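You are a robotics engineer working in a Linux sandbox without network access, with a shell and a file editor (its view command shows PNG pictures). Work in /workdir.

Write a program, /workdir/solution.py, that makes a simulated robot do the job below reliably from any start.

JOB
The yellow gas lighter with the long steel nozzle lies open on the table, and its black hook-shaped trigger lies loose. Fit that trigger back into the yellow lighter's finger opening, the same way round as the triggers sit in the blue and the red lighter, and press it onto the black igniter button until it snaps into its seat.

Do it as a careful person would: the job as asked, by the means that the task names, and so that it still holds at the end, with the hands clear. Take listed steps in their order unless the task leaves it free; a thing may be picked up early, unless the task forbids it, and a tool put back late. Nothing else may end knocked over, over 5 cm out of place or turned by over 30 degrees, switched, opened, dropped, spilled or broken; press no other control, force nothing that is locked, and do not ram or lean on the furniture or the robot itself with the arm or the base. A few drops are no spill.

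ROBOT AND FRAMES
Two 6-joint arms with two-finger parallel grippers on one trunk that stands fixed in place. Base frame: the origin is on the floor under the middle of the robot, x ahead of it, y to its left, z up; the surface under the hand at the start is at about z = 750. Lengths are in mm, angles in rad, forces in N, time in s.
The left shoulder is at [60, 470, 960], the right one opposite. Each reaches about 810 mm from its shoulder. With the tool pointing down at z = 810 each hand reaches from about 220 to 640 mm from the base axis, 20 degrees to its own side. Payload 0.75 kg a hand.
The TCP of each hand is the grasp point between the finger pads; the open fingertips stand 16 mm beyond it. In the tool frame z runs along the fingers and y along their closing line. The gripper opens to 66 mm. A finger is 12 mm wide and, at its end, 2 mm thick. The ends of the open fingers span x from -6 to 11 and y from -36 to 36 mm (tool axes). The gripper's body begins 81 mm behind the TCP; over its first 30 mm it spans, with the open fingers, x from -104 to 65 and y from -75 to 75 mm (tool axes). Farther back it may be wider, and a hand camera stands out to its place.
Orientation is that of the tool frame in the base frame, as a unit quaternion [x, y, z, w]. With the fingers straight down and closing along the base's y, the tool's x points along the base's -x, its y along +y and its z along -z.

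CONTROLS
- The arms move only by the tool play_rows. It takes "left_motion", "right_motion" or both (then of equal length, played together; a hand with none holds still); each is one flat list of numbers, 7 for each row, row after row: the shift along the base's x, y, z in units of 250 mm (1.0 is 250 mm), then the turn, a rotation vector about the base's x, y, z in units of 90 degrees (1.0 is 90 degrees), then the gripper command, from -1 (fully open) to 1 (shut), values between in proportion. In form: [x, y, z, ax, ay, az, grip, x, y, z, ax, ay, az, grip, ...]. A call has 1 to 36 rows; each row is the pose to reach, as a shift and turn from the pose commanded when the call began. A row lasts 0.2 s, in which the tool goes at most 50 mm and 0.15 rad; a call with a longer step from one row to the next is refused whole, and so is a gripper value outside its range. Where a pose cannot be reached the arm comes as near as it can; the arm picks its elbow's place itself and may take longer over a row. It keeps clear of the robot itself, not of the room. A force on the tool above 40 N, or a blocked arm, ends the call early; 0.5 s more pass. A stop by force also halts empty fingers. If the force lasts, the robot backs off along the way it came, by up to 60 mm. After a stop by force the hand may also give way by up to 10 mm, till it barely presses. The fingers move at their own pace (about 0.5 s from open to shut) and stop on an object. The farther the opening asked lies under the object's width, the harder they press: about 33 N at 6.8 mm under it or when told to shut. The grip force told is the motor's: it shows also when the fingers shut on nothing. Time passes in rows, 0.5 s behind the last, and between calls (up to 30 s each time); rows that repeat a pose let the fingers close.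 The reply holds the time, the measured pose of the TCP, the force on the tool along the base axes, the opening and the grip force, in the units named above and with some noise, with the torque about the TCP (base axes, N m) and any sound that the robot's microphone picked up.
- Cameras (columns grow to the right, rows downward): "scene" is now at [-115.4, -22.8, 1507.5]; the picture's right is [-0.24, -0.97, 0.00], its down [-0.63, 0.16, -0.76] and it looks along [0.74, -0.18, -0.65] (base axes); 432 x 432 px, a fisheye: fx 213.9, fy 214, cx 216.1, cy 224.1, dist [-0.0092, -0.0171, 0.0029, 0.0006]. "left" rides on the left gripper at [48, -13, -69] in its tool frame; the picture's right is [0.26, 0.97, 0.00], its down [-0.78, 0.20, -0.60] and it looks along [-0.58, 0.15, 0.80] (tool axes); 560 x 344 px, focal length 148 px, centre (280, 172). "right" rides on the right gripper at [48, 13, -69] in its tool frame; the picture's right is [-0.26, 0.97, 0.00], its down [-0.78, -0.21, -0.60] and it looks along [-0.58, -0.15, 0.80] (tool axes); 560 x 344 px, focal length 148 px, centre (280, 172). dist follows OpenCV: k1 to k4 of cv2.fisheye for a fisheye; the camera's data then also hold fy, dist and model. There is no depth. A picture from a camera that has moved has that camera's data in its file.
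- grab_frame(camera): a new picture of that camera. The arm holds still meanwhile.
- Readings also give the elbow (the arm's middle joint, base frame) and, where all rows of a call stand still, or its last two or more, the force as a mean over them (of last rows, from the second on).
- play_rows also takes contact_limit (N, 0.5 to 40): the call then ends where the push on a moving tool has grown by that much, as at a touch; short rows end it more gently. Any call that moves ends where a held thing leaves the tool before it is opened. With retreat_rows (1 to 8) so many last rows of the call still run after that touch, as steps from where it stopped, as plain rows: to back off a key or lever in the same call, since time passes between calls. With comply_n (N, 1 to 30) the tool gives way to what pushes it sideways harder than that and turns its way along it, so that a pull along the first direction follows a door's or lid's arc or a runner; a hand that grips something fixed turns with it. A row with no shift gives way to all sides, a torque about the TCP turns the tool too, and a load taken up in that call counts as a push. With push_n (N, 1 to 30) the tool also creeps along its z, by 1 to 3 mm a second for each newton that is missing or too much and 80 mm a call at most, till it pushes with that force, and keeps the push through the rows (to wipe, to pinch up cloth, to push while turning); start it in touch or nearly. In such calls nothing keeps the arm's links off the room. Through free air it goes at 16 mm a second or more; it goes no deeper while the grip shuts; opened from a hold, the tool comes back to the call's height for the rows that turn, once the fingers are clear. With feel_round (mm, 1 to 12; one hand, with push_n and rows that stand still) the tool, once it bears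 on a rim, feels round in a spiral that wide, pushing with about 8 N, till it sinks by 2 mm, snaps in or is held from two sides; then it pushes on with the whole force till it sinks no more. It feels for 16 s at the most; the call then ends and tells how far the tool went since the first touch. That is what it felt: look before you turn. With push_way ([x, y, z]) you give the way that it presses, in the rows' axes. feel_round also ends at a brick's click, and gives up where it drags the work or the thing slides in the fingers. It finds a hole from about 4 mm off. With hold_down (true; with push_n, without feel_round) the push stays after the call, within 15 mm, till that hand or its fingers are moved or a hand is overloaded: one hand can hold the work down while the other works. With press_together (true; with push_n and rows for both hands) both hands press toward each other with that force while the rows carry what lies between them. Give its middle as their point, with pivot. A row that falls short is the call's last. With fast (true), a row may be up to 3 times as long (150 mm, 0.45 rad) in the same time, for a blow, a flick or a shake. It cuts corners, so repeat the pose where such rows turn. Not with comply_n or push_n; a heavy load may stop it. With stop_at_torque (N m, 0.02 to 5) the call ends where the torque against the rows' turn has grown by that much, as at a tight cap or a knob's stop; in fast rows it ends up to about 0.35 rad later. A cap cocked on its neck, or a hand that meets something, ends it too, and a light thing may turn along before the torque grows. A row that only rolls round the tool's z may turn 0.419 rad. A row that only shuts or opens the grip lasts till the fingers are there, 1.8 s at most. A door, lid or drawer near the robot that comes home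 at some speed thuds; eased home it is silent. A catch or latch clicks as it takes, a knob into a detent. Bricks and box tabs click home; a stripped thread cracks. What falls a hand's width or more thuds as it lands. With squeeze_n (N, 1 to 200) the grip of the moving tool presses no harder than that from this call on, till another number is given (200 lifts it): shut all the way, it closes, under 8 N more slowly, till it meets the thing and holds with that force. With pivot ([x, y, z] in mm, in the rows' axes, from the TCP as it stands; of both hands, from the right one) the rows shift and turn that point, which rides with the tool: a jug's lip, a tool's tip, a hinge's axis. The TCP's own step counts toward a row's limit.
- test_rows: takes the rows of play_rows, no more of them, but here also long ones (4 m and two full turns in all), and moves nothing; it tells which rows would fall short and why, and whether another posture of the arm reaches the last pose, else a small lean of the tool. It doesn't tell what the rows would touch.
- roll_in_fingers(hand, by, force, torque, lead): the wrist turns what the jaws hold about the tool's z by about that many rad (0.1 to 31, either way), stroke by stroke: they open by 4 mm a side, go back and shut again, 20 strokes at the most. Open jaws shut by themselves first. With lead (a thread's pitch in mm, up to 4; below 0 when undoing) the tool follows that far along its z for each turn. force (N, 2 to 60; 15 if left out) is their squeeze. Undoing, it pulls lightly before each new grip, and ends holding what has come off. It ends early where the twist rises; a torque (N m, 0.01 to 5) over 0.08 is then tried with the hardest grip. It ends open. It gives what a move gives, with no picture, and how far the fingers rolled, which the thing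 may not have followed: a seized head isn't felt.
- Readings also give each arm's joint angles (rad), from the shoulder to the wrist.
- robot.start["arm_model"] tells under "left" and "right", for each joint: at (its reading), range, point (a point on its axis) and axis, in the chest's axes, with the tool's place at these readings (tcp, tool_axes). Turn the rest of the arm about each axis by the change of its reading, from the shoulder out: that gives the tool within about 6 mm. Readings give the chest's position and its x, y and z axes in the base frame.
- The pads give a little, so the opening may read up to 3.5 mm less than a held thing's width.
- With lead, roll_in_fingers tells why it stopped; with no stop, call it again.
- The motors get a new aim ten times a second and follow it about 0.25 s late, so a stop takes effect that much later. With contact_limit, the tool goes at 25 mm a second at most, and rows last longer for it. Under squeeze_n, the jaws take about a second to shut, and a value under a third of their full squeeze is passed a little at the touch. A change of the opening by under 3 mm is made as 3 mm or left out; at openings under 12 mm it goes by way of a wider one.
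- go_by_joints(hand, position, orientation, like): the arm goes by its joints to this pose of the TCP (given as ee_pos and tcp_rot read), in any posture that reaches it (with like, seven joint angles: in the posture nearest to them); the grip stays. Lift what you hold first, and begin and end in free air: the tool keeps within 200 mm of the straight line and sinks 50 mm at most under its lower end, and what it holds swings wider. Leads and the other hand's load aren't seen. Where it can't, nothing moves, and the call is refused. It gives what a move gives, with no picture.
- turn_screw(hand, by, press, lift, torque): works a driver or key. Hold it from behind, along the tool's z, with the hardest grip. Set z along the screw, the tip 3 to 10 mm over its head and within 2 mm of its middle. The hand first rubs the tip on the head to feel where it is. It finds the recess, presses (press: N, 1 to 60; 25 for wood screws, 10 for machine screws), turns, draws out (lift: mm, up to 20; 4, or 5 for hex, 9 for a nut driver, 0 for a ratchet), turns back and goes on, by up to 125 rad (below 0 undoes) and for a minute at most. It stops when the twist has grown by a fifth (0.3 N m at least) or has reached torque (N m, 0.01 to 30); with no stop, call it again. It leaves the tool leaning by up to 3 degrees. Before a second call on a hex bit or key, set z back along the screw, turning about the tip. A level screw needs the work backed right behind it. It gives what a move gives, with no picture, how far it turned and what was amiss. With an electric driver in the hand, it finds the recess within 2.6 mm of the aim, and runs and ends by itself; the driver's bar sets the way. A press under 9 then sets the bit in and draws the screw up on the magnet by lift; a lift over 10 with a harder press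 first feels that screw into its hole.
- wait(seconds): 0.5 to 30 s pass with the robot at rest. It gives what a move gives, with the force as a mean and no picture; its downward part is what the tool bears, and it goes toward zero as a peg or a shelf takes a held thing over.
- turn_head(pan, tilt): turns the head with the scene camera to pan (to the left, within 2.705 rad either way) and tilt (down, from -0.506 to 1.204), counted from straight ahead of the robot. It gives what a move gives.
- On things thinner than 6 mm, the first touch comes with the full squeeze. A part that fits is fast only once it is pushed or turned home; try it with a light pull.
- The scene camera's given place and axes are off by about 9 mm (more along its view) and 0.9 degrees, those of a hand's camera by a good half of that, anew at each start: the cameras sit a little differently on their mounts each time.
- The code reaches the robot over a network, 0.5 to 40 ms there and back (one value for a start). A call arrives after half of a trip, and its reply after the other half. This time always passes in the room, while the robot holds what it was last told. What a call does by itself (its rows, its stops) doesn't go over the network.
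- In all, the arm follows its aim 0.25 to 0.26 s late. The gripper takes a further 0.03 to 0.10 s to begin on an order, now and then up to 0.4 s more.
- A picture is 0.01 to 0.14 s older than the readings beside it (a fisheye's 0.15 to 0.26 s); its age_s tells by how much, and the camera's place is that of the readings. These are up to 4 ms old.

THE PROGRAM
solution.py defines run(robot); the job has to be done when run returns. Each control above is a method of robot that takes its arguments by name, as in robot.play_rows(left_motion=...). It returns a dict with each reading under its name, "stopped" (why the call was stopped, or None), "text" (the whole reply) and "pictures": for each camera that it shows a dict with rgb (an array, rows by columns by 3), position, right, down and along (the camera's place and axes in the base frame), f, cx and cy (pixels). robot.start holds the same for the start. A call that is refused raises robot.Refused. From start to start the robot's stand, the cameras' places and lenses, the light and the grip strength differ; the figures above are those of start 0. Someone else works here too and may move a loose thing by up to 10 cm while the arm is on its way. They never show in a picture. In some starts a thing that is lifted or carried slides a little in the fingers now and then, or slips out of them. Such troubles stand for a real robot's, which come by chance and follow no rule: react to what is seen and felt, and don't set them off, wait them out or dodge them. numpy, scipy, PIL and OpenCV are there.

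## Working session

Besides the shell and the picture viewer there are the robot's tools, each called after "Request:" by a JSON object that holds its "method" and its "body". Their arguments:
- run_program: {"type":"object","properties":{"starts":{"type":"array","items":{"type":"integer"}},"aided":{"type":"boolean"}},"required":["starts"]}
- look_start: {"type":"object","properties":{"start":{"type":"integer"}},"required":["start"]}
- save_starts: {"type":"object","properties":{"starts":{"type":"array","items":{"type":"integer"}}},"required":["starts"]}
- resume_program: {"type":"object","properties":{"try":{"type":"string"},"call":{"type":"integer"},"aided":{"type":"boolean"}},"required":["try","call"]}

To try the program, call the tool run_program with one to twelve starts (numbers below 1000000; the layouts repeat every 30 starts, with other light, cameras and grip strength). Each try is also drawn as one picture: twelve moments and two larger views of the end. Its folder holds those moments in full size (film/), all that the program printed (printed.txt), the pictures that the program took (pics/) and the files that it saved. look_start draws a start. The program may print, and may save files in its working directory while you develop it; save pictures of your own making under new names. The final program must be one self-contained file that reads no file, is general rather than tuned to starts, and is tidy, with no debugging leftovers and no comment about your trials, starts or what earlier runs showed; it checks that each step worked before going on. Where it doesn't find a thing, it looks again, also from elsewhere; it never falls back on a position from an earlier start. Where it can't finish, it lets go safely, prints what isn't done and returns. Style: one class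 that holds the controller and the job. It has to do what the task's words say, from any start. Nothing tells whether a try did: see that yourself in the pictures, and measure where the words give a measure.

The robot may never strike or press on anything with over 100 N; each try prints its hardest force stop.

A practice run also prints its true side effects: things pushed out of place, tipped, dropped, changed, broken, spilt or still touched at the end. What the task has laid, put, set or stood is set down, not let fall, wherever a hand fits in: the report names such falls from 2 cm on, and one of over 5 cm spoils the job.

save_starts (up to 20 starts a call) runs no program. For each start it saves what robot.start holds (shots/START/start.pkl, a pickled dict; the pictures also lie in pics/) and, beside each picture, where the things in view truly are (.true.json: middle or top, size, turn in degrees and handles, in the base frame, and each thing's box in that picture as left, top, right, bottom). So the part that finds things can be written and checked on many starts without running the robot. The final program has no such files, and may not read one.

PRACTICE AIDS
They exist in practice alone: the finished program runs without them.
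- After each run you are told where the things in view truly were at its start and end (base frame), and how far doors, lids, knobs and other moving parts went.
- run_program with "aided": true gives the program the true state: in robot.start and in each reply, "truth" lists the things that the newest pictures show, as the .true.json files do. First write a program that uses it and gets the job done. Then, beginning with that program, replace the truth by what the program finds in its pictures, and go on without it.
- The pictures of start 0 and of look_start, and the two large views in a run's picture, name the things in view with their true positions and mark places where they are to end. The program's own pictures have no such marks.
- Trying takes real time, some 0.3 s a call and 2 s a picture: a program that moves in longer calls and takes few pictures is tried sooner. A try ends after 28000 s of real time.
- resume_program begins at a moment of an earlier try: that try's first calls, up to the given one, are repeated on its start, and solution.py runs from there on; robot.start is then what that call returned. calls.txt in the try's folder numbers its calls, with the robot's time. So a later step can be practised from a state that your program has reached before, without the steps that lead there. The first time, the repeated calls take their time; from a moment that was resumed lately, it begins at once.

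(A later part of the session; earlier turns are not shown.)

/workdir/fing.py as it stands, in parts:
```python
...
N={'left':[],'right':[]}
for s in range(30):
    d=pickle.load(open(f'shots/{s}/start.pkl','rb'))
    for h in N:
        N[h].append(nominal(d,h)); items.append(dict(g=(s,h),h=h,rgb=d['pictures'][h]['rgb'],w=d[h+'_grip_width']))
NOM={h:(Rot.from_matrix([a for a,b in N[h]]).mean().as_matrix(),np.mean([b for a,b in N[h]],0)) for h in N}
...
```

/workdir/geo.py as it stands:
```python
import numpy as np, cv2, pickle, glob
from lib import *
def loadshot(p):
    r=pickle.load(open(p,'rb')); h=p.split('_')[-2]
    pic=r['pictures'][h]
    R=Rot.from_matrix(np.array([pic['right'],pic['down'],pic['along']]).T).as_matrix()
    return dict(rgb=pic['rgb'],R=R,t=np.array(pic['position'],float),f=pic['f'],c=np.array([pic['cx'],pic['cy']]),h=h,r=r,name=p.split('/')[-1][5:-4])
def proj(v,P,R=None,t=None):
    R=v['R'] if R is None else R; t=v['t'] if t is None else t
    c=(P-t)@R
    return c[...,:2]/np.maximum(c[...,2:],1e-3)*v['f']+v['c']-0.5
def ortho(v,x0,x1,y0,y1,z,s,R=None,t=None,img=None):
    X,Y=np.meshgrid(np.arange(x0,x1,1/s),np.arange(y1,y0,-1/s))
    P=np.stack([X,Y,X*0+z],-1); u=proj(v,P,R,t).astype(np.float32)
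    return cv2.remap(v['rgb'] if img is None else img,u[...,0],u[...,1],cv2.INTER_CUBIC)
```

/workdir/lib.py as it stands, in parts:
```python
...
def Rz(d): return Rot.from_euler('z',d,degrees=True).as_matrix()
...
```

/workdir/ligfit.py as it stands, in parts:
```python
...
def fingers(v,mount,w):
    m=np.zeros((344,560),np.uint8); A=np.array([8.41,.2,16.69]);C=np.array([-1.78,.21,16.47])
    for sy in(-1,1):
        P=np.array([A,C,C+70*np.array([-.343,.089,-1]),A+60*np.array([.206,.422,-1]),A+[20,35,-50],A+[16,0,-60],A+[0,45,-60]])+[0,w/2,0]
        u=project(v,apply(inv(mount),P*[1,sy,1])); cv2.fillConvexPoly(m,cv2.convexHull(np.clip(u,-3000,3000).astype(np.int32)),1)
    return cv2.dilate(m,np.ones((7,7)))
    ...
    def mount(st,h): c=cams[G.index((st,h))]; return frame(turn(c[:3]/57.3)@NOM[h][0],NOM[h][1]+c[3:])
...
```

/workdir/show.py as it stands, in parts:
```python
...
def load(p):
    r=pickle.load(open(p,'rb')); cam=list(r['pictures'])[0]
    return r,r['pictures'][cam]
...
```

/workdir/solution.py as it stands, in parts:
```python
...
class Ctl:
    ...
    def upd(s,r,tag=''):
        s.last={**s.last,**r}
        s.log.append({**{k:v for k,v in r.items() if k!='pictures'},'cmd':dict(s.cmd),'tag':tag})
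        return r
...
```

View /workdir/runs/005_start20/film.png

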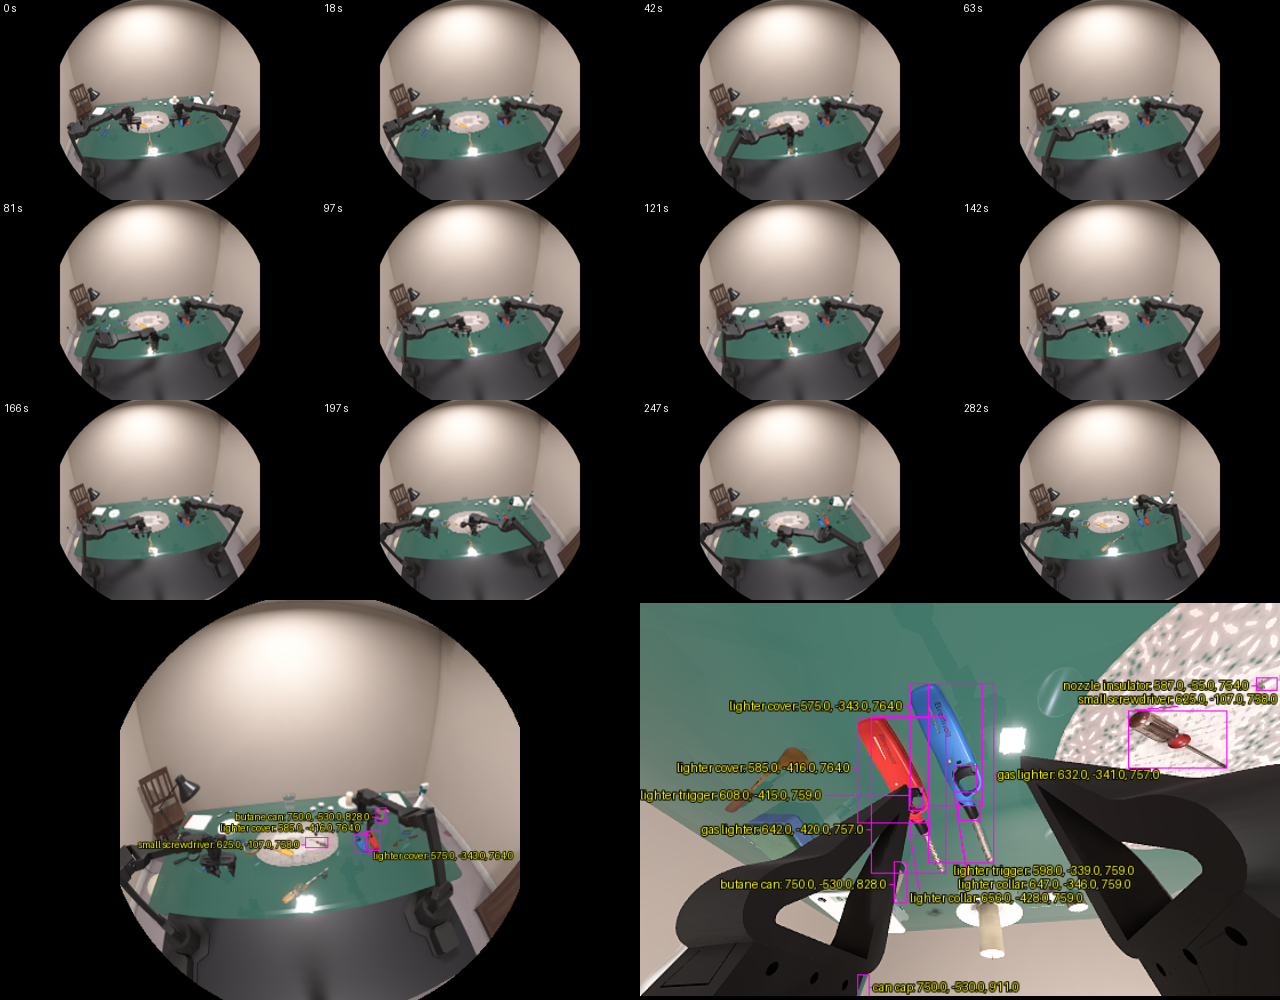

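```bash
cd /workdir && python3 - <<'E'
import pickle,numpy as np
from lib import *
for p,z0,z1 in pickle.load(open('trig.pkl','rb')):
    print([tuple(a) for a in (p@Rz(-3)[:2,:2].T).round(1).tolist()],round(z0,2),round(z1,2))
from fing import N
for h in N: 
    t=np.array([b for a,b in N[h]]); print(h,np.median(t,0),t.std(0),np.abs(t-np.median(t,0)).max(1).round(1))
m,G,cams,NOM=pickle.load(open('fing.pkl','rb'))
for h in N: print(h,NOM[h][1],cams[[g[1]==h for g in G]].mean(0).round(2),cams[[g[1]==h for g in G]].std(0).round(2))
E
cat runs/006_start20/calls.txt | head -5
```

```text
[(-12.0, 11.7), (-13.0, 6.9), (-13.1, 2.9), (-12.6, -2.6), (-10.4, -6.5), (-8.2, -9.6), (4.7, -9.3), (1.0, -5.6), (-0.5, -1.9), (-1.2, 3.8), (-0.8, 11.1), (-3.0, 12.3)] -2.87 3.02
[(-3.3, 11.6), (-0.7, 10.3), (0.5, 13.9), (-0.6, 15.0), (-2.0, 14.5)] -2.49 2.87
[(-8.1, -9.9), (-8.0, -13.0), (20.1, -13.0), (20.1, -10.1)] -3.25 3.37
[(-23.4, -0.1), (-23.5, -3.9), (-10.7, -3.9), (-10.7, -0.0)] -1.76 1.78
[(-17.5, 3.9), (-17.5, 1.3), (-12.4, 1.3), (-12.5, 4.0)] -1.61 1.97
left [ 47.68 -12.41 -69.41] [1.4  1.07 1.34] [1.8 2.4 1.2 1.2 1.  1.4 1.5 1.2 1.3 1.6 7.3 1.3 1.2 1.8 1.5 1.4 1.6 0.9 1.4 1.5 1.5 0.9 1.1 1.  1.4 0.9 1.8 1.6 0.9 1.2]
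right [ 47.88  12.62 -69.86] [0.43 0.39 0.18] [0.6 0.5 0.5 0.3 0.3 0.4 0.4 0.6 0.5 0.4 0.5 0.4 0.7 0.6 0.8 0.4 0.7 0.4 0.4 0.5 0.6 0.4 0.5 0.3 0.5 0.3 0.6 1.  0.4 0.6]
left [ 47.68 -12.5  -69.13] [-0.   -0.04 -0.04 -0.53 -1.29 -0.49] [0.26 0.26 0.24 4.14 2.56 5.02]
right [ 47.89  12.64 -69.84] [-0.05  0.04  0.15  0.53 -0.14  0.49] [0.29 0.21 0.37 4.33 2.69 4.26]
1 1.2 s play_rows
2 2.9 s play_rows
3 3.7 s play_rows
4 4.5 s play_rows
5 5.3 s play_rows
```

```bash
mkdir -p /workdir/src && cd /workdir/src && cat > head.py <<'E'
"""Fit the loose trigger into the open yellow gas lighter and press it into its seat.

Lengths are in mm and angles in rad. Poses are 4 x 4 matrices. The pose of a hand is
that of the point between its fingertips, with the tool's axes.
"""
import cv2
import numpy as np
from scipy.ndimage import gaussian_filter1d, map_coordinates
from scipy.spatial.transform import Rotation


def turn(vector):
    return Rotation.from_rotvec(vector).as_matrix()


def rotvec(matrix):
    return Rotation.from_matrix(matrix).as_rotvec()


def frame(position=(0, 0, 0), rotation=np.eye(3)):
    pose = np.eye(4)
    pose[:3, :3], pose[:3, 3] = rotation, position
    return pose


def shift(x=0, y=0, z=0):
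    return frame((x, y, z))


def spin(x=0, y=0, z=0):
    """A turn by a rotation vector in degrees."""
    return frame(rotation=turn(np.radians([x, y, z])))


def inv(pose):
    return frame(-pose[:3, :3].T @ pose[:3, 3], pose[:3, :3].T)


def apply(pose, points):
    return np.asarray(points, float) @ pose[:3, :3].T + pose[:3, 3]


def coords(pose):
    return np.r_[pose[:3, 3], rotvec(pose[:3, :3])]


def gap(start, goal):
    """Shift and turn, along the base axes, that lead from one pose to another."""
    return np.r_[goal[:3, 3] - start[:3, 3], rotvec(goal[:3, :3] @ start[:3, :3].T)]


def advance(pose, step):
    return frame(pose[:3, 3] + step[:3], turn(step[3:]) @ pose[:3, :3])


def unit(vectors):
    return vectors / (np.linalg.norm(vectors, axis=-1, keepdims=True) + 1e-12)


def size(vector):
    return float(np.linalg.norm(vector))


# The robot.
HANDS = ("left", "right")
TABLE = 750.0
TIP = shift(3.3, 0, 16.6)  # fingertips in the tool frame
DOWN = spin(y=180)
OPEN = 66.0
JOINTS = [0, 1, 3, 4, 5, 6]
SHOULDER = 1
PLAY = np.array([2.0, 19.0, 4.5, 1.4, 2.4, 2.0]) * 1e-3  # lead that overcomes a joint's friction
FOCAL, CENTRE, PICTURE = 148.2, np.array([279.5, 171.5]), (344, 560)
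MOUNT = {
    "left": frame((44.6, -12.6, -86.4), turn(rotvec([[0.2563, -0.7759, -0.5765], [0.9666, 0.2055, 0.1532], [0, -0.5965, 0.8026]]))),
    "right": frame((44.6, 12.6, -86.4), turn(rotvec([[-0.2563, -0.7759, -0.5765], [0.9666, -0.2055, -0.1532], [0, -0.5965, 0.8026]]))),
}
FINGER_NEAR, FINGER_FAR = np.array([5.11, 0.2, 0.09]), np.array([-5.08, 0.21, -0.13])
NEAR_RISE, FAR_RISE = np.array([0.206, 0.422, -1]), np.array([-0.343, 0.089, -1])

# Weights of red, green, blue and clipped brightness that rise from a thing to its surroundings.
YELLOW, BLACK, BLACK_ON_YELLOW, FINGER = (-1, 1, 0, 0), (-0.45, 1, 0, 0), (0.7, 0.3, 0, 0), (0, 0, 0, 1)

# Shapes are upright walls: (corners counter-clockwise, closed, foot, top, colour).
# The lighter's frame lies on the table under its middle, with x toward the nozzle.
LIGHTER_RIM = [
    ([(-134.7, -2.6), (-135.4, -8.2), (-135.4, -14.1), (-133.4, -18.8), (-129.6, -21.4), (-124, -22.4),
      (-112, -22.9), (-98, -22.8), (-81, -21.7)], False, 5, 9, YELLOW),
    ([(-70, -20.6), (-58, -20.7), (-46, -20.6), (-34.1, -19.7), (-22, -18.4), (-9.9, -16.9), (-0.7, -15.6),
      (0.5, -12.8), (2, -12.3), (13, -12.1)], False, 8.3, 9, YELLOW),
    ([(13, 1.8), (-2.4, 1.9), (-5.4, 3.1), (-7.8, 8.1), (-10.3, 13.4), (-14.3, 17.5), (-18.9, 20), (-25, 21.5),
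      (-31.8, 21.9), (-44.2, 21.4), (-57.8, 20.2), (-74.1, 18.3), (-90.1, 16.4), (-106, 13.9), (-120.2, 10.8),
      (-130.4, 8.1), (-133.9, 5.3), (-135.4, 0)], False, 7.5, 9, YELLOW),
    ([(22, -10.3), (90, -9.9)], False, 9.6, 10.2, YELLOW),
    ([(90, 0.2), (22, 0)], False, 7.8, 10.3, YELLOW),
]
LIGHTER_INSIDE = [
    ([(-48.7, 16.9), (-45.6, 18), (-36, 18.3), (-27.3, 18.5), (-21.6, 17.3), (-17.1, 15), (-13.4, 11.1)],
     False, 7.3, 9.2, YELLOW),
    ([(-51.7, 8.8), (-50.9, 12.8), (-49.5, 16.4)], False, 2.7, 4.6, YELLOW),
    ([(-14.8, -6), (-24.9, -7.5), (-35.5, -9.2), (-41.8, -9.3), (-45.9, -8.2)], False, 1.6, 4.6, YELLOW),
]
# The trigger's frame lies at half its height, with x from the stubs toward the blade's end.
TRIGGER_WALLS = [
    ([(-12, 11.7), (-13, 6.9), (-13.1, 2.9), (-12.6, -2.6), (-10.4, -6.5), (-8.2, -9.9), (4.7, -10), (1, -5.6),
      (-0.5, -1.9), (-1.2, 3.8), (-0.8, 11.1), (-3, 12.3)], True, -2.95, 2.95, BLACK),
    ([(-3.3, 11.6), (-0.7, 10.3), (0.5, 13.9), (-0.6, 15), (-2, 14.5)], True, -2.7, 2.7, BLACK),
    ([(-8.1, -10), (-8, -13), (20.1, -13), (20.1, -10)], True, -3.3, 3.3, BLACK),
    ([(-23.4, 0), (-23.4, -3.9), (-10.7, -3.9), (-10.7, 0)], True, -1.8, 1.8, BLACK),
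    ([(-17.5, 3.9), (-17.5, 1.3), (-12.4, 1.3), (-12.4, 3.9)], True, -1.8, 1.8, BLACK),
]
TRIGGER_REST = 4.0  # height of its frame when it lies on the table
SEAT = shift(-31.7, 1.7, 9.0)  # the fitted trigger in the lighter's frame


def edge_table(rows, solids=()):
    rows = np.array(rows)
    return dict(point=rows[:, :3], along=rows[:, 3:6], face1=rows[:, 6:9], face2=rows[:, 9:12],
                colour=rows[:, 12:], solids=solids)


def wall_edges(walls, pitch):
    """Points on the edges of walls, each with its direction and the two faces that meet in it."""
    rows = []
    for corners, closed, foot, top, colour in walls:
        corners = np.array(corners, float)
        normals = []
        for a, b in zip(corners, np.roll(corners, -1, 0) if closed else corners[1:]):
            along = unit(b - a)
            normals.append(np.array([along[1], -along[0], 0]))
            count = max(1, round(size(b - a) / pitch))
            for share in (np.arange(count) + 0.5) / count:
                for z, cap in ((foot, -1), (top, 1)):
                    rows.append(np.r_[a + share * (b - a), z, along, 0, normals[-1], 0, 0, cap, colour])
        for i in range(len(normals) if closed else 0):
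            if np.cross(normals[i - 1], normals[i])[2] > 0.3:
                for z in np.linspace(foot, top, 5)[1:-1]:
                    rows.append(np.r_[corners[i], z, 0, 0, 1, normals[i - 1], normals[i], colour])
    return edge_table(rows, [(np.array(c, float), foot, top) for c, closed, foot, top, _ in walls if closed])


def finger_edges(width):
    lines = ((FINGER_NEAR, NEAR_RISE, np.linspace(3, 42, 20), (1, 0, 0.206), (0, 1, 0.422)),
             (FINGER_NEAR, FINGER_FAR - FINGER_NEAR, np.linspace(0.25, 0.75, 4), (0, -1, 0), (0, 0, 1)),
             (FINGER_FAR, FAR_RISE, np.linspace(3, 62, 24), (0, -1, -0.089), (-1, 0, 0.343)))
    rows = []
    for side in (-1, 1):
        for corner, along, places, face1, face2 in lines:
            for place in places:
                parts = np.array([corner + place * along + (0, width / 2, 0), unit(along), face1, face2])
                rows.append(np.r_[(parts * (1, side, 1)).ravel(), FINGER])
    return edge_table(rows)


RIM = wall_edges(LIGHTER_RIM, 1.5)
LIGHTER = wall_edges(LIGHTER_RIM + LIGHTER_INSIDE, 1.5)
TRIGGER = wall_edges(TRIGGER_WALLS, 0.8)


def project(points):
    return points[..., :2] / np.maximum(points[..., 2:], 1e-3) * FOCAL + CENTRE


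def silhouette(model, pose, scale=1):
    """Mask of the model's solids at a pose in the camera's frame."""
    mask = np.zeros((PICTURE[0] * scale, PICTURE[1] * scale), np.uint8)
    for corners, foot, top in model["solids"]:
        low, high = (project(apply(pose, np.c_[corners, np.full(len(corners), z)])) for z in (foot, top))
        sides = [np.array([low[i - 1], low[i], high[i], high[i - 1]]) for i in range(len(corners))]
        for face in [low, high] + sides:
            fine = np.clip((face + 0.5) * scale - 0.5, -1e4, 1e4) * 16
            cv2.fillPoly(mask, [np.round(fine).astype(np.int32)], 1, shift=4)
    return mask


def finger_mask(mount, width):
    mask = np.zeros(PICTURE, np.uint8)
    hull = np.array([FINGER_NEAR, FINGER_FAR, FINGER_FAR + 70 * FAR_RISE, FINGER_NEAR + 60 * NEAR_RISE,
                     (25, 35, -50), (21, 0, -60), (5, 45, -60)]) + (0, width / 2, 0)
    for side in (-1, 1):
        pixels = np.clip(project(apply(inv(mount), hull * (1, side, 1))), -3000, 3000)
        cv2.fillConvexPoly(mask, cv2.convexHull(np.round(pixels).astype(np.int32)), 1)
    return cv2.dilate(mask, np.ones((7, 7)))


def sample(mask, pixels):
    index = np.round(pixels).astype(int).clip(0, np.array(mask.shape[1::-1]) - 1)
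    return mask[index[..., 1], index[..., 0]]


def outline(model, pose, hidden):
    """The model's visible outline: indices of its points, their pixels and outward normals."""
    eye = inv(pose)[:3, 3] - model["point"]
    index = np.flatnonzero((eye * model["face1"]).sum(1) * (eye * model["face2"]).sum(1) < 0)
    points = model["point"][index]
    seen = apply(pose, points)
    pixels = project(seen)
    along = project(apply(pose, points + 0.01 * model["along"][index])) - pixels
    outward = project(apply(pose, points + 0.01 * (model["face1"] + model["face2"])[index])) - pixels
    normals = unit(along[:, ::-1] * (1, -1))
    normals *= np.sign((normals * outward).sum(1))[:, None]
    keep = (seen[:, 2] > 10) & (np.abs(pixels - CENTRE) < CENTRE - 3).all(1) & (sample(hidden, pixels) == 0)
    if model["solids"]:
        mask = silhouette(model, pose, 4)
        for distance in (0.5, 1.2, 2):
            keep &= sample(mask, (pixels + distance * normals + 0.5) * 4 - 0.5) == 0
    return index[keep], pixels[keep], normals[keep]


def find_edges(image, pixels, normals, colours, reach):
    """Offset along each normal to the steepest rise of the weighted colour, and that steepness."""
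    steps = np.arange(-reach - 1, reach + 1.01, 0.25)
    rays = pixels[:, None] + steps[:, None] * normals[:, None]
    profile = sum(colours[:, k, None] * map_coordinates(image[..., k], [rays[..., 1], rays[..., 0]], order=1, mode="nearest")
                  for k in range(4))
    slope = 4 * gaussian_filter1d(profile, 2.5, axis=1, order=1)
    rows = np.arange(len(pixels))
    peak = 4 + (slope[:, 4:-4] * (1 - 0.3 * (steps[4:-4] / reach) ** 2)).argmax(1)
    for _ in range(2):
        peak = np.clip(peak + np.sign(slope[rows[:, None], peak[:, None] + (0, -1, 1)].argmax(1).choose((0, -1, 1))),
                       1, len(steps) - 2)
    before, at, after = (slope[rows, peak + k] for k in (-1, 0, 1))
    return steps[peak] + 0.25 * np.clip(0.5 * (before - after) / np.minimum(before - 2 * at + after, -1e-9), -1, 1), at


def fit(image, hidden, model, prior, spread, reaches, pose=None, pivot=np.eye(4)):
    """Pose of a model in the camera's frame that lays its outline on the picture's edges.

    spread is the prior's uncertainty (mm and degrees) about the pivot, in the model's axes.
    Also returns the share and the number of outline points that lie on an edge.
    """
    pose = prior if pose is None else pose
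    stiffness = 1 / np.r_[spread[:3], np.radians(spread[3:])] ** 2
    for reach in list(reaches) + [None]:
        index, pixels, normals = outline(model, pose, hidden)
        if len(index) < 10:
            return pose, 0.0, 0
        offsets, slopes = find_edges(image, pixels, normals, model["colour"][index], reach or 2)
        if reach is None:
            good = (slopes > 4) & (np.abs(offsets) < 0.7)
            return pose, good.mean(), int(good.sum())
        points = apply(inv(pivot), model["point"][index])
        jacobian = np.array([((project(apply(pose @ pivot @ advance(np.eye(4), step), points)) - pixels) * normals).sum(1)
                             for step in 1e-5 * np.eye(6)]).T / 1e-5
        weights = (slopes > 4) / (1 + (4 * offsets / reach) ** 2) / max(0.5, reach / 4) ** 2
        drift = coords(inv(prior @ pivot) @ pose @ pivot)
        step = np.linalg.solve(jacobian.T @ (jacobian * weights[:, None]) + np.diag(stiffness),
                               jacobian.T @ (weights * offsets) - stiffness * drift)
        pose = pose @ pivot @ advance(np.eye(4), step) @ inv(pivot)


def channels(rgb):
    rgb = np.asarray(rgb, np.float32)
    return np.dstack([rgb, np.minimum(rgb.max(2), 140)])


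def find_mount(image, hand, width):
    """Place of a hand's camera, from the edges of its open fingers."""
    eye = MOUNT[hand]
    pose, share, _ = fit(image, np.zeros(PICTURE, np.uint8), finger_edges(width), inv(eye), (4.5, 3, 4.5, 0.3, 0.3, 0.3),
                         (35, 25, 12, 6, 3, 2, 2), pivot=frame(eye[:3, 3]))
    return inv(pose), share


E
cat > arm.py <<'E'
class Unfinished(Exception):
    """A step failed in a way that trying again doesn't mend."""


class TriggerFitter:
    """The controller of both arms and the job."""

    def __init__(self, robot):
        self.robot = robot
        self.state = dict(robot.start)
        self.chain = {hand: self.read_chain(robot.start, hand) for hand in HANDS}
        self.mount = dict(MOUNT)
        self.opening = {hand: OPEN for hand in HANDS}
        self.lead = {hand: np.zeros(6) for hand in HANDS}  # how far each joint's aim is ahead of the joint
        self.sounds = []

    # Kinematics

    @staticmethod
    def read_chain(start, hand):
        model = start["arm_model"][hand]
        chest = frame(start["chest position"], turn(rotvec(np.transpose(start["chest axes"]))))
        return dict(at=np.array(model["at"])[JOINTS], range=np.array(model["range"])[JOINTS],
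                    point=apply(chest, np.array(model["point"])[JOINTS]),
                    axis=unit(np.array(model["axis"])[JOINTS] @ chest[:3, :3].T),
                    tip=chest @ frame(model["tcp"], turn(rotvec(np.transpose(model["tool_axes"])))) @ TIP)

    def forward(self, hand, angles):
        """The hand's pose and its Jacobian at these joint angles."""
        chain, link = self.chain[hand], np.eye(4)
        axes, points = np.zeros((6, 3)), np.zeros((6, 3))
        for i, rotation in enumerate(turn(chain["axis"] * (angles - chain["at"])[:, None])):
            axes[i], points[i] = link[:3, :3] @ chain["axis"][i], apply(link, chain["point"][i])
            link = link @ frame(chain["point"][i] - rotation @ chain["point"][i], rotation)
        pose = link @ chain["tip"]
        return pose, np.vstack([np.cross(axes, pose[:3, 3] - points).T, axes.T])

    def inverse(self, hand, goal, angles, fixed_shoulder=False):
        """Joint angles for a pose, and by how much they miss it. A fixed shoulder costs a little lean."""
        weights = np.array([1, 1, 1, 15, 15, 15] if fixed_shoulder else [1, 1, 1, 200, 200, 200])
        low, high = self.chain[hand]["range"].T
        for _ in range(40):
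            pose, jacobian = self.forward(hand, angles)
            miss = gap(pose, goal) * weights
            jacobian = jacobian * weights[:, None]
            jacobian[:, SHOULDER] *= not fixed_shoulder
            step = np.linalg.solve(jacobian.T @ jacobian + 4 * np.eye(6), jacobian.T @ miss)
            before, angles = angles, np.clip(angles + step / max(1, np.abs(step).max() / 0.3), low, high)
            if size(angles - before) < 1e-5:
                break
        return angles, size(miss)

    def pose(self, hand):
        return frame(self.state[hand + "_ee_pos"], Rotation.from_quat(self.state[hand + "_tcp_rot"]).as_matrix()) @ TIP

    def angles(self, hand):
        """Joint angles, refined by the finer reading of the hand's place."""
        angles = np.array(self.state[hand + "_joint angles"])[JOINTS]
        pose, jacobian = self.forward(hand, angles)
        weights = 1 / np.array([0.1] * 3 + [7e-4] * 3)
        system = np.vstack([jacobian * weights[:, None], np.eye(6) / 6e-4])
        return angles + np.linalg.lstsq(system, np.r_[gap(pose, self.pose(hand)) * weights, np.zeros(6)], rcond=None)[0]

    def width(self, hand):
        return self.state[hand + "_grip_width"]

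    def force(self, hand):
        return np.array(self.state[hand + "_ft_force"])

    # Motion

    def note(self, reply):
        self.state.update(reply)
        return reply

    def rows(self, hand, aims):
        """Rows through the joint aims after the first, which is the present one."""
        poses = [self.forward(hand, aim)[0] @ inv(TIP) for aim in aims]
        steps = [gap(poses[0], pose) / np.repeat([250, np.pi / 2], 3) for pose in poses[1:]]
        return [float(x) for step in steps for x in np.r_[step, 1 - 2 * self.opening[hand] / OPEN]]

    def play(self, hand, path, **options):
        """Take the joints along a path, aiming far enough ahead to overcome their friction."""
        start = self.angles(hand)
        lead, way = self.lead[hand], np.zeros(6)
        aims = [start + lead]
        for here, there in zip([start] + path, path):
            moving = np.abs(there - here) > 4e-4
            way = np.where(moving, np.sign(there - here), way)
            needed = np.where(moving & (lead * way < PLAY), way * PLAY, lead)
            if abs(needed - lead)[SHOULDER] > PLAY[SHOULDER] / 2:
                aims.append(here + needed)
            lead = needed
            aims.append(there + lead)
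        aims.append(aims[-1])
        reply = self.note(self.robot.play_rows(**{hand + "_motion": self.rows(hand, aims)}, **options))
        end = self.angles(hand)
        moved = (end - start) * way > 1e-3
        travelled = np.abs(np.array(path) - start).max(0) > 4 * PLAY
        self.lead[hand] = np.where(moved | travelled, way * PLAY, np.clip(aims[-1] - end, -3 * PLAY, 3 * PLAY))
        return reply

    def move(self, hand, goal, pace=20, fixed_shoulder=False, **options):
        """A straight move, by pace mm a row."""
        while True:
            start, angles = self.pose(hand), self.angles(hand)
            step = gap(start, goal)
            count = int(np.ceil(max(size(step[:3]) / pace, size(step[3:]) / 0.09, 1)))
            path = []
            for k in range(1, min(count, 28) + 1):
                angles, _ = self.inverse(hand, advance(start, step * k / count), angles, fixed_shoulder)
                path.append(angles)
            reply = self.play(hand, path, **options)
            if count <= 28 or reply["stopped"]:
                return reply

    def settle(self, hand, goal, tolerance=0.5, tries=8):
        """Correct the last millimetres, as far as possible without the shoulder, which sticks most."""
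        for _ in range(tries):
            angles, _ = self.inverse(hand, goal, self.angles(hand), True)
            lean = size(gap(self.forward(hand, angles)[0], goal)[3:])
            miss = gap(self.pose(hand), goal)
            if size(miss[:3]) < tolerance and size(miss[3:]) < 0.035:
                return True
            self.move(hand, goal, pace=5, fixed_shoulder=lean < 0.03)
        return False

    def grip(self, hand, opening, **options):
        self.opening[hand] = opening
        self.note(self.robot.play_rows(**{hand + "_motion": self.rows(hand, [self.angles(hand)] * 4)}, **options))
        return self.width(hand)

    # Seeing

    def look(self, hand):
        return channels(self.note(self.robot.grab_frame(camera=hand))["pictures"][hand]["rgb"])

    def eye(self, hand):
        return self.pose(hand) @ self.mount[hand]

E
cat > dbg.py <<'E'

import pickle
np.set_printoptions(precision=2, suppress=True, linewidth=170)
def deg(T): return np.r_[T[:3,3], np.degrees(rotvec(T[:3,:3]))]
class Dbg(TriggerFitter):
    def __init__(s, robot, saved=None):
        s.n=0; s.verbose=True; s.calls=0
        if saved:
            d=pickle.load(open(saved,'rb')); s.__dict__.update(d); s.robot=robot; s.state.update(robot.start)
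        else: super().__init__(robot)
    def note(s, reply):
        s.calls+=1
        extra=[l for l in reply.get('text','').split('\n') if not l.startswith(('time_s','left_','right_','chest','head pan'))]
        if extra and 'pictures' not in reply or reply.get('stopped') or any('sound' in l.lower() or 'click' in l for l in extra): print('   call',s.calls,'TEXT',extra,reply.get('stopped'))
        return super().note(reply)
    def keep(s,tag):
        pickle.dump({k:v for k,v in s.__dict__.items() if k!='robot'},open(f'state_{tag}.pkl','wb')); print('KEPT',tag,'after call',s.calls)
    def look(s,hand,tag=''):
        im=super().look(hand); s.n+=1
        pickle.dump(dict(rgb=im[...,:3].astype(np.uint8),hand=hand,pose=s.pose(hand),mount=s.mount[hand],width=s.width(hand),truth=s.state.get('truth'),call=s.calls,other=s.pose('left' if hand=='right' else 'right')),open(f'view_{s.n:03d}_{hand}.pkl','wb'))
        return im
    def true(s,name):
        c=[t for t in s.state.get('truth',[]) if t['name']==name and t['centre'][1]>-200]
        return c[0] if c else None
    def say(s,hand,goal=None,tag=''):
        e=gap(goal,s.pose(hand)) if goal is not None else np.zeros(6)
        print(f'{s.calls:3d}',tag,hand,s.pose(hand)[:3,3],'err',e[:3],np.degrees(e[3:]),'F',s.force(hand),'w',s.width(hand),'lead',(s.lead[hand]*1e3).round(1))
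E
cat > x1.py <<'E'
def run(robot):
    c=Dbg(robot)
    for h in HANDS:
        c.mount[h],sh=find_mount(channels(robot.start['pictures'][h]['rgb']),h,c.width(h)); print(h,sh,deg(inv(MOUNT[h])@c.mount[h]))
    # pictures of the left hand by the right one
    c.move('left',shift(380,130,850)@DOWN)
    c.move('right',shift(400,-130,900)@spin(z=90)@spin(y=-45)@DOWN); c.look('right')
    c.move('left',shift(380,130,850)@spin(z=-90)@DOWN); c.look('right')
    c.move('right',shift(350,-300,920)@DOWN)
    rng=np.random.default_rng(0); h='left'
    for base in ([385,13,810],[300,108,810],[350,5,810]):
        goal=shift(*base)@DOWN; c.move(h,goal); c.say(h,goal,'long')
        for k in range(5):
            if k: goal=shift(*(np.array(base)+rng.normal(0,2.5,3)))@DOWN
            for it in range(6):
                if c.settle(h,goal,0.4,1): break
                c.say(h,goal,f'  k{k}')
        c.look(h)
        goal=shift(*base)@shift(z=-20)@DOWN; c.move(h,goal,pace=5); c.say(h,goal,'down20')
        goal=shift(*base)@DOWN; c.move(h,goal,pace=5); c.say(h,goal,'up20')
        goal=shift(*base)@shift(z=-20)@DOWN; c.move(h,goal,pace=5); c.say(h,goal,'down20')
        c.move(h,shift(*base)@shift(z=40)@DOWN)
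E
cat > ../mk.sh <<'E'
#!/bin/bash
cd /workdir/src; cat "$@" > ../solution.py; python3 -m py_compile ../solution.py
E
chmod +x ../mk.sh; ../mk.sh head.py arm.py dbg.py x1.py; cd ..; python3 - <<'E'
import pickle,time,numpy as np
from solution import *
m,G,cams,NOM=pickle.load(open('fing.pkl','rb'))
t=time.time();E=[]
for s in range(30):
    d=pickle.load(open(f'shots/{s}/start.pkl','rb'))
    for h in HANDS:
        M,sh=find_mount(channels(d['pictures'][h]['rgb']),h,d[h+'_grip_width'])
        c=cams[G.index((s,h))]; E.append(np.r_[M[:3,3]+TIP[:3,3]-(NOM[h][1]+c[3:]),sh])
E=np.array(E);print(E.mean(0),E.std(0),np.abs(E).max(0),np.sort(E[:,3])[:8],time.time()-t)
E
```

```text
[-0.09  0.05  0.21  0.98] [0.38 0.35 1.12 0.02] [2.45 2.19 6.9  1.  ] [0.92 0.92 0.94 0.95 0.95 0.95 0.95 0.95] 3.9223108291625977
```

```bash
cd /workdir; python3 - <<'E'
import pickle,time,numpy as np
from solution import *
m,G,cams,NOM=pickle.load(open('fing.pkl','rb'))
Z=np.zeros(PICTURE,np.uint8)
def res(im,M,w):
    fe=finger_edges(w); i,u,n=outline(fe,inv(M),Z); r,s=find_edges(im,u,n,fe['colour'][i],2); return np.median(np.abs(r)).round(3),np.mean(np.minimum(np.abs(r),.7)).round(3)
for s in range(30):
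    d=pickle.load(open(f'shots/{s}/start.pkl','rb'))
    for h in HANDS:
        im=channels(d['pictures'][h]['rgb']); w=d[h+'_grip_width']
        M,sh=find_mount(im,h,w)
        c=cams[G.index((s,h))]; M0=frame(NOM[h][1]+c[3:]-TIP[:3,3],turn(c[:3]/57.3)@NOM[h][0])
        if size(M[:3,3]-M0[:3,3])>.8: print(s,h,M[:3,3]-MOUNT[h][:3,3],M0[:3,3]-MOUNT[h][:3,3],res(im,M,w),res(im,M0,w),sh,w)
E
```

```text
7 right [-3.36  0.77  9.91] [-0.91 -1.41  3.01] (np.float64(0.186), np.float64(0.258)) (np.float64(0.229), np.float64(0.335)) 0.9166666666666666 65.9
22 right [-7.4  -0.94 11.13] [-5.73 -2.45  5.64] (np.float64(0.187), np.float64(0.229)) (np.float64(0.216), np.float64(0.328)) 0.96875 66.0
```

Request:
{"method": "run_program", "body": {"starts": [0], "aided": true}}

```text
start 0: the program ran to its end; ended at 128 s after 108 calls; force stops 0; side effects: none; picture: runs/007_start0/film.png
truly, at the start (base frame, mm): yellow lighter igniter button middle [277.0, 111.0, 759.0], slid to -0.0 (shut 0.0, open 4.0); lighter trigger middle [385.0, 13.0, 754.0], turned -90.0 degrees; ignition wire middle [305.0, 108.0, 761.0]; gas lighter middle [331.0, 105.0, 757.0], turned 0.0 degrees; gas hose middle [298.0, 105.0, 756.0]; yellow lighter gas lever middle [266.0, 101.0, 761.0], slid to -0.0 (shut 0.0, open 4.0); tape roll middle [572.0, 345.0, 763.0], turned -70.0 degrees; lighter cover middle [548.0, 184.0, 755.0], turned 58.0 degrees; small screwdriver middle [575.0, -7.0, 758.0], turned 51.0 degrees; tweezers middle [505.0, 476.0, 754.0], turned -8.0 degrees; lighter cover middle [525.0, -243.0, 764.0], turned 3.0 degrees; lighter trigger middle [548.0, -239.0, 759.0], turned -90.0 degrees; gas lighter middle [581.0, -240.0, 757.0], turned 3.0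 degrees; pliers middle [498.0, 562.0, 758.0], turned -22.0 degrees; tape tile middle [635.0, 425.0, 751.0], turned -82.0 degrees; lighter collar middle [640.0, -16.0, 759.0], turned -174.0 degrees
truly, at the end (base frame, mm): yellow lighter igniter button middle [277.0, 111.0, 759.0], slid to -0.0 (shut 0.0, open 4.0); lighter trigger middle [385.0, 13.0, 754.0], turned -90.0 degrees; ignition wire middle [305.0, 108.0, 761.0]; gas lighter middle [331.0, 105.0, 757.0], turned 0.0 degrees; gas hose middle [298.0, 105.0, 756.0]; yellow lighter flame lever middle [257.0, 88.0, 759.0], turned to 0.0 degrees (shut -14.0, open 14.0); yellow lighter gas lever middle [266.0, 101.0, 761.0], slid to -0.0 (shut 0.0, open 4.0); small screwdriver middle [575.0, -7.0, 758.0], turned 51.0 degrees; lighter cover middle [525.0, -243.0, 764.0], turned 3.0 degrees; lighter cover middle [535.0, -317.0, 764.0], turned -4.0 degrees; gas lighter middle [581.0, -240.0, 757.0], turned 3.0 degrees; gas lighter middle [592.0, -320.0, 757.0], turned -4.0 degrees; lighter trigger middle [548.0, -239.0, 759.0], turned -90.0 degrees; lighter trigger middle [558.0, -315.0, 759.0], turned -90.0 degrees; lighter cover middle [548.0, 184.0, 755.0], turned 58.0 degrees; lace mat middle [600.0, 100.0, 750.0], its own corners [[476.0, 273.0, 750.0], [476.0, -73.0, 750.0], [724.0, -74.0, 750.0], [724.0, 273.0, 750.0]], 100% lying open
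truly, parts that move: yellow lighter igniter button slides from 0 (shut) to 4 (open) mm: -0 at the start, -0 to -0 on the way, -0 at the end; yellow lighter gas lever slides from 0 (shut) to 4 (open) mm: -0 at the start, -0 to -0 on the way, -0 at the end; yellow lighter flame lever turns from -14 (shut) to 14 (open) degrees: 0 at the start, 0 to 0 on the way, 0 at the end
3 -7.8  3.3] w 65.9 lead [-2.7  9.9  4.5  1.9 -2.4 -4.5]
 90   k2 left [346.87   4.76 808.93] err [-0.83  0.9  -1.62] [0.92 0.46 0.11] F [ 5.1 -9.5  2.1] w 65.9 lead [-3.5  9.7 -1.   3.   2.4 -6. ]
 91   k2 left [346.2    5.82 809.84] err [-1.49  1.97 -0.71] [1.15 0.69 0.11] F [-11.5  16.9  -0.8] w 65.9 lead [-4.1  9.7 -4.5  3.6  2.4 -6. ]
 92   k3 left [347.67   4.93 809.95] err [0.19 0.45 0.35] [ 0.69  0.8  -0.46] F [-3.9  6.7  2.1] w 65.9 lead [-2.   9.3  6.4  1.4 -2.4 -2. ]
 93   k3 left [348.53   4.66 809.82] err [1.06 0.18 0.21] [0.92 0.23 0.11] F [-2.9  4.8  2. ] w 65.9 lead [ 2.   9.7  4.5 -1.4 -2.4  2. ]
 94   k3 left [347.5    3.67 809.42] err [ 0.02 -0.8  -0.18] [ 0.57  0.34 -0.11] F [ 5.1 -6.2  2.6] w 65.9 lead [ 1.   9.2  5.1  1.4  5.2 -2. ]
 95   k3 left [346.73   3.45 809.93] err [-0.74 -1.02  0.33] [0.57 0.57 0.23] F [-10.   15.5   0. ] w 65.9 lead [-3.1  9.2 -4.5  1.4  2.4  2. ]
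 96   k3 left [346.77   5.48 807.03] err [-0.71  1.   -2.57] [ 0.92  0.46 -0.23] F [  5.4 -11.7   3. ] w 65.9 lead [-3.6  9.2  4.5 -1.4  7.2 -2. ]
 97   k3 left [347.67   4.07 811.83] err [ 0.19 -0.41  2.23] [0.92 0.46 0.  ] F [-12.   18.1  -0.7] w 65.9 lead [-3.9  8.3 -4.5  2.2  2.4  2. ]
 98   k4 left [351.1    4.37 811.52] err [-0.25 -1.17  0.63] [0.57 0.34 0.  ] F [ 1.7 -2.6  3.9] w 65.9 lead [-2.   7.7  8.   2.5 -2.4 -2. ]
 99   k4 left [352.33   4.4  811.41] err [ 0.98 -1.14  0.53] [0.34 0.23 0.  ] F [ 3.9 -7.6  4.3] w 65.9 lead [-2.   7.9  9.6  2.8  2.1 -2. ]
100   k4 left [350.37   7.17 807.73] err [-0.98  1.63 -3.16] [0.92 0.46 0.  ] F [ 3.7 -6.1  2.3] w 65.9 lead [-2.2  7.7  4.5  3.6  7.2 -1.9]
101   k4 left [351.83   4.31 812.73] err [ 0.48 -1.23  1.85] [ 0.34  0.57 -0.11] F [-12.4  17.9  -1. ] w 65.9 lead [-0.8  7.7 -4.5  1.4  2.4  2.6]
102   k4 left [352.2    5.24 810.72] err [ 0.85 -0.3  -0.17] [ 0.46  0.34 -0.11] F [ 5.5 -8.2  4.1] w 65.9 lead [ 3.5  7.8  4.5 -1.4 -2.4  6. ]
103   k4 left [351.73   6.01 810.54] err [ 0.38  0.47 -0.35] [ 0.69  0.57 -0.11] F [-5.   7.6  0.2] w 65.9 lead [ 5.2  7.4 -5.1 -3.   2.4  6. ]
105 down20 left [349.87   6.61 789.09] err [-0.13  1.61 -0.91] [ 0.46 -0.23  0.34] F [ 3.1 -1.2  5.2] w 65.9 lead [ 2.  19.   4.5 -1.4 -2.4  2. ]
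106 up20 left [349.13   5.21 806.21] err [-0.87  0.21 -3.79] [ 0.34  0.23 -0.23] F [-1.2  1.6 -7.1] w 65.9 lead [  0.8 -19.   -4.5   1.4   2.4  -2. ]
107 down20 left [349.57   3.57 794.51] err [-0.43 -1.43  4.51] [-0.46  0.11 -0.11] F [ 2.7 -5.   4.2] w 65.9 lead [-2.  19.   4.5  1.4 -2.4  5.8]
```

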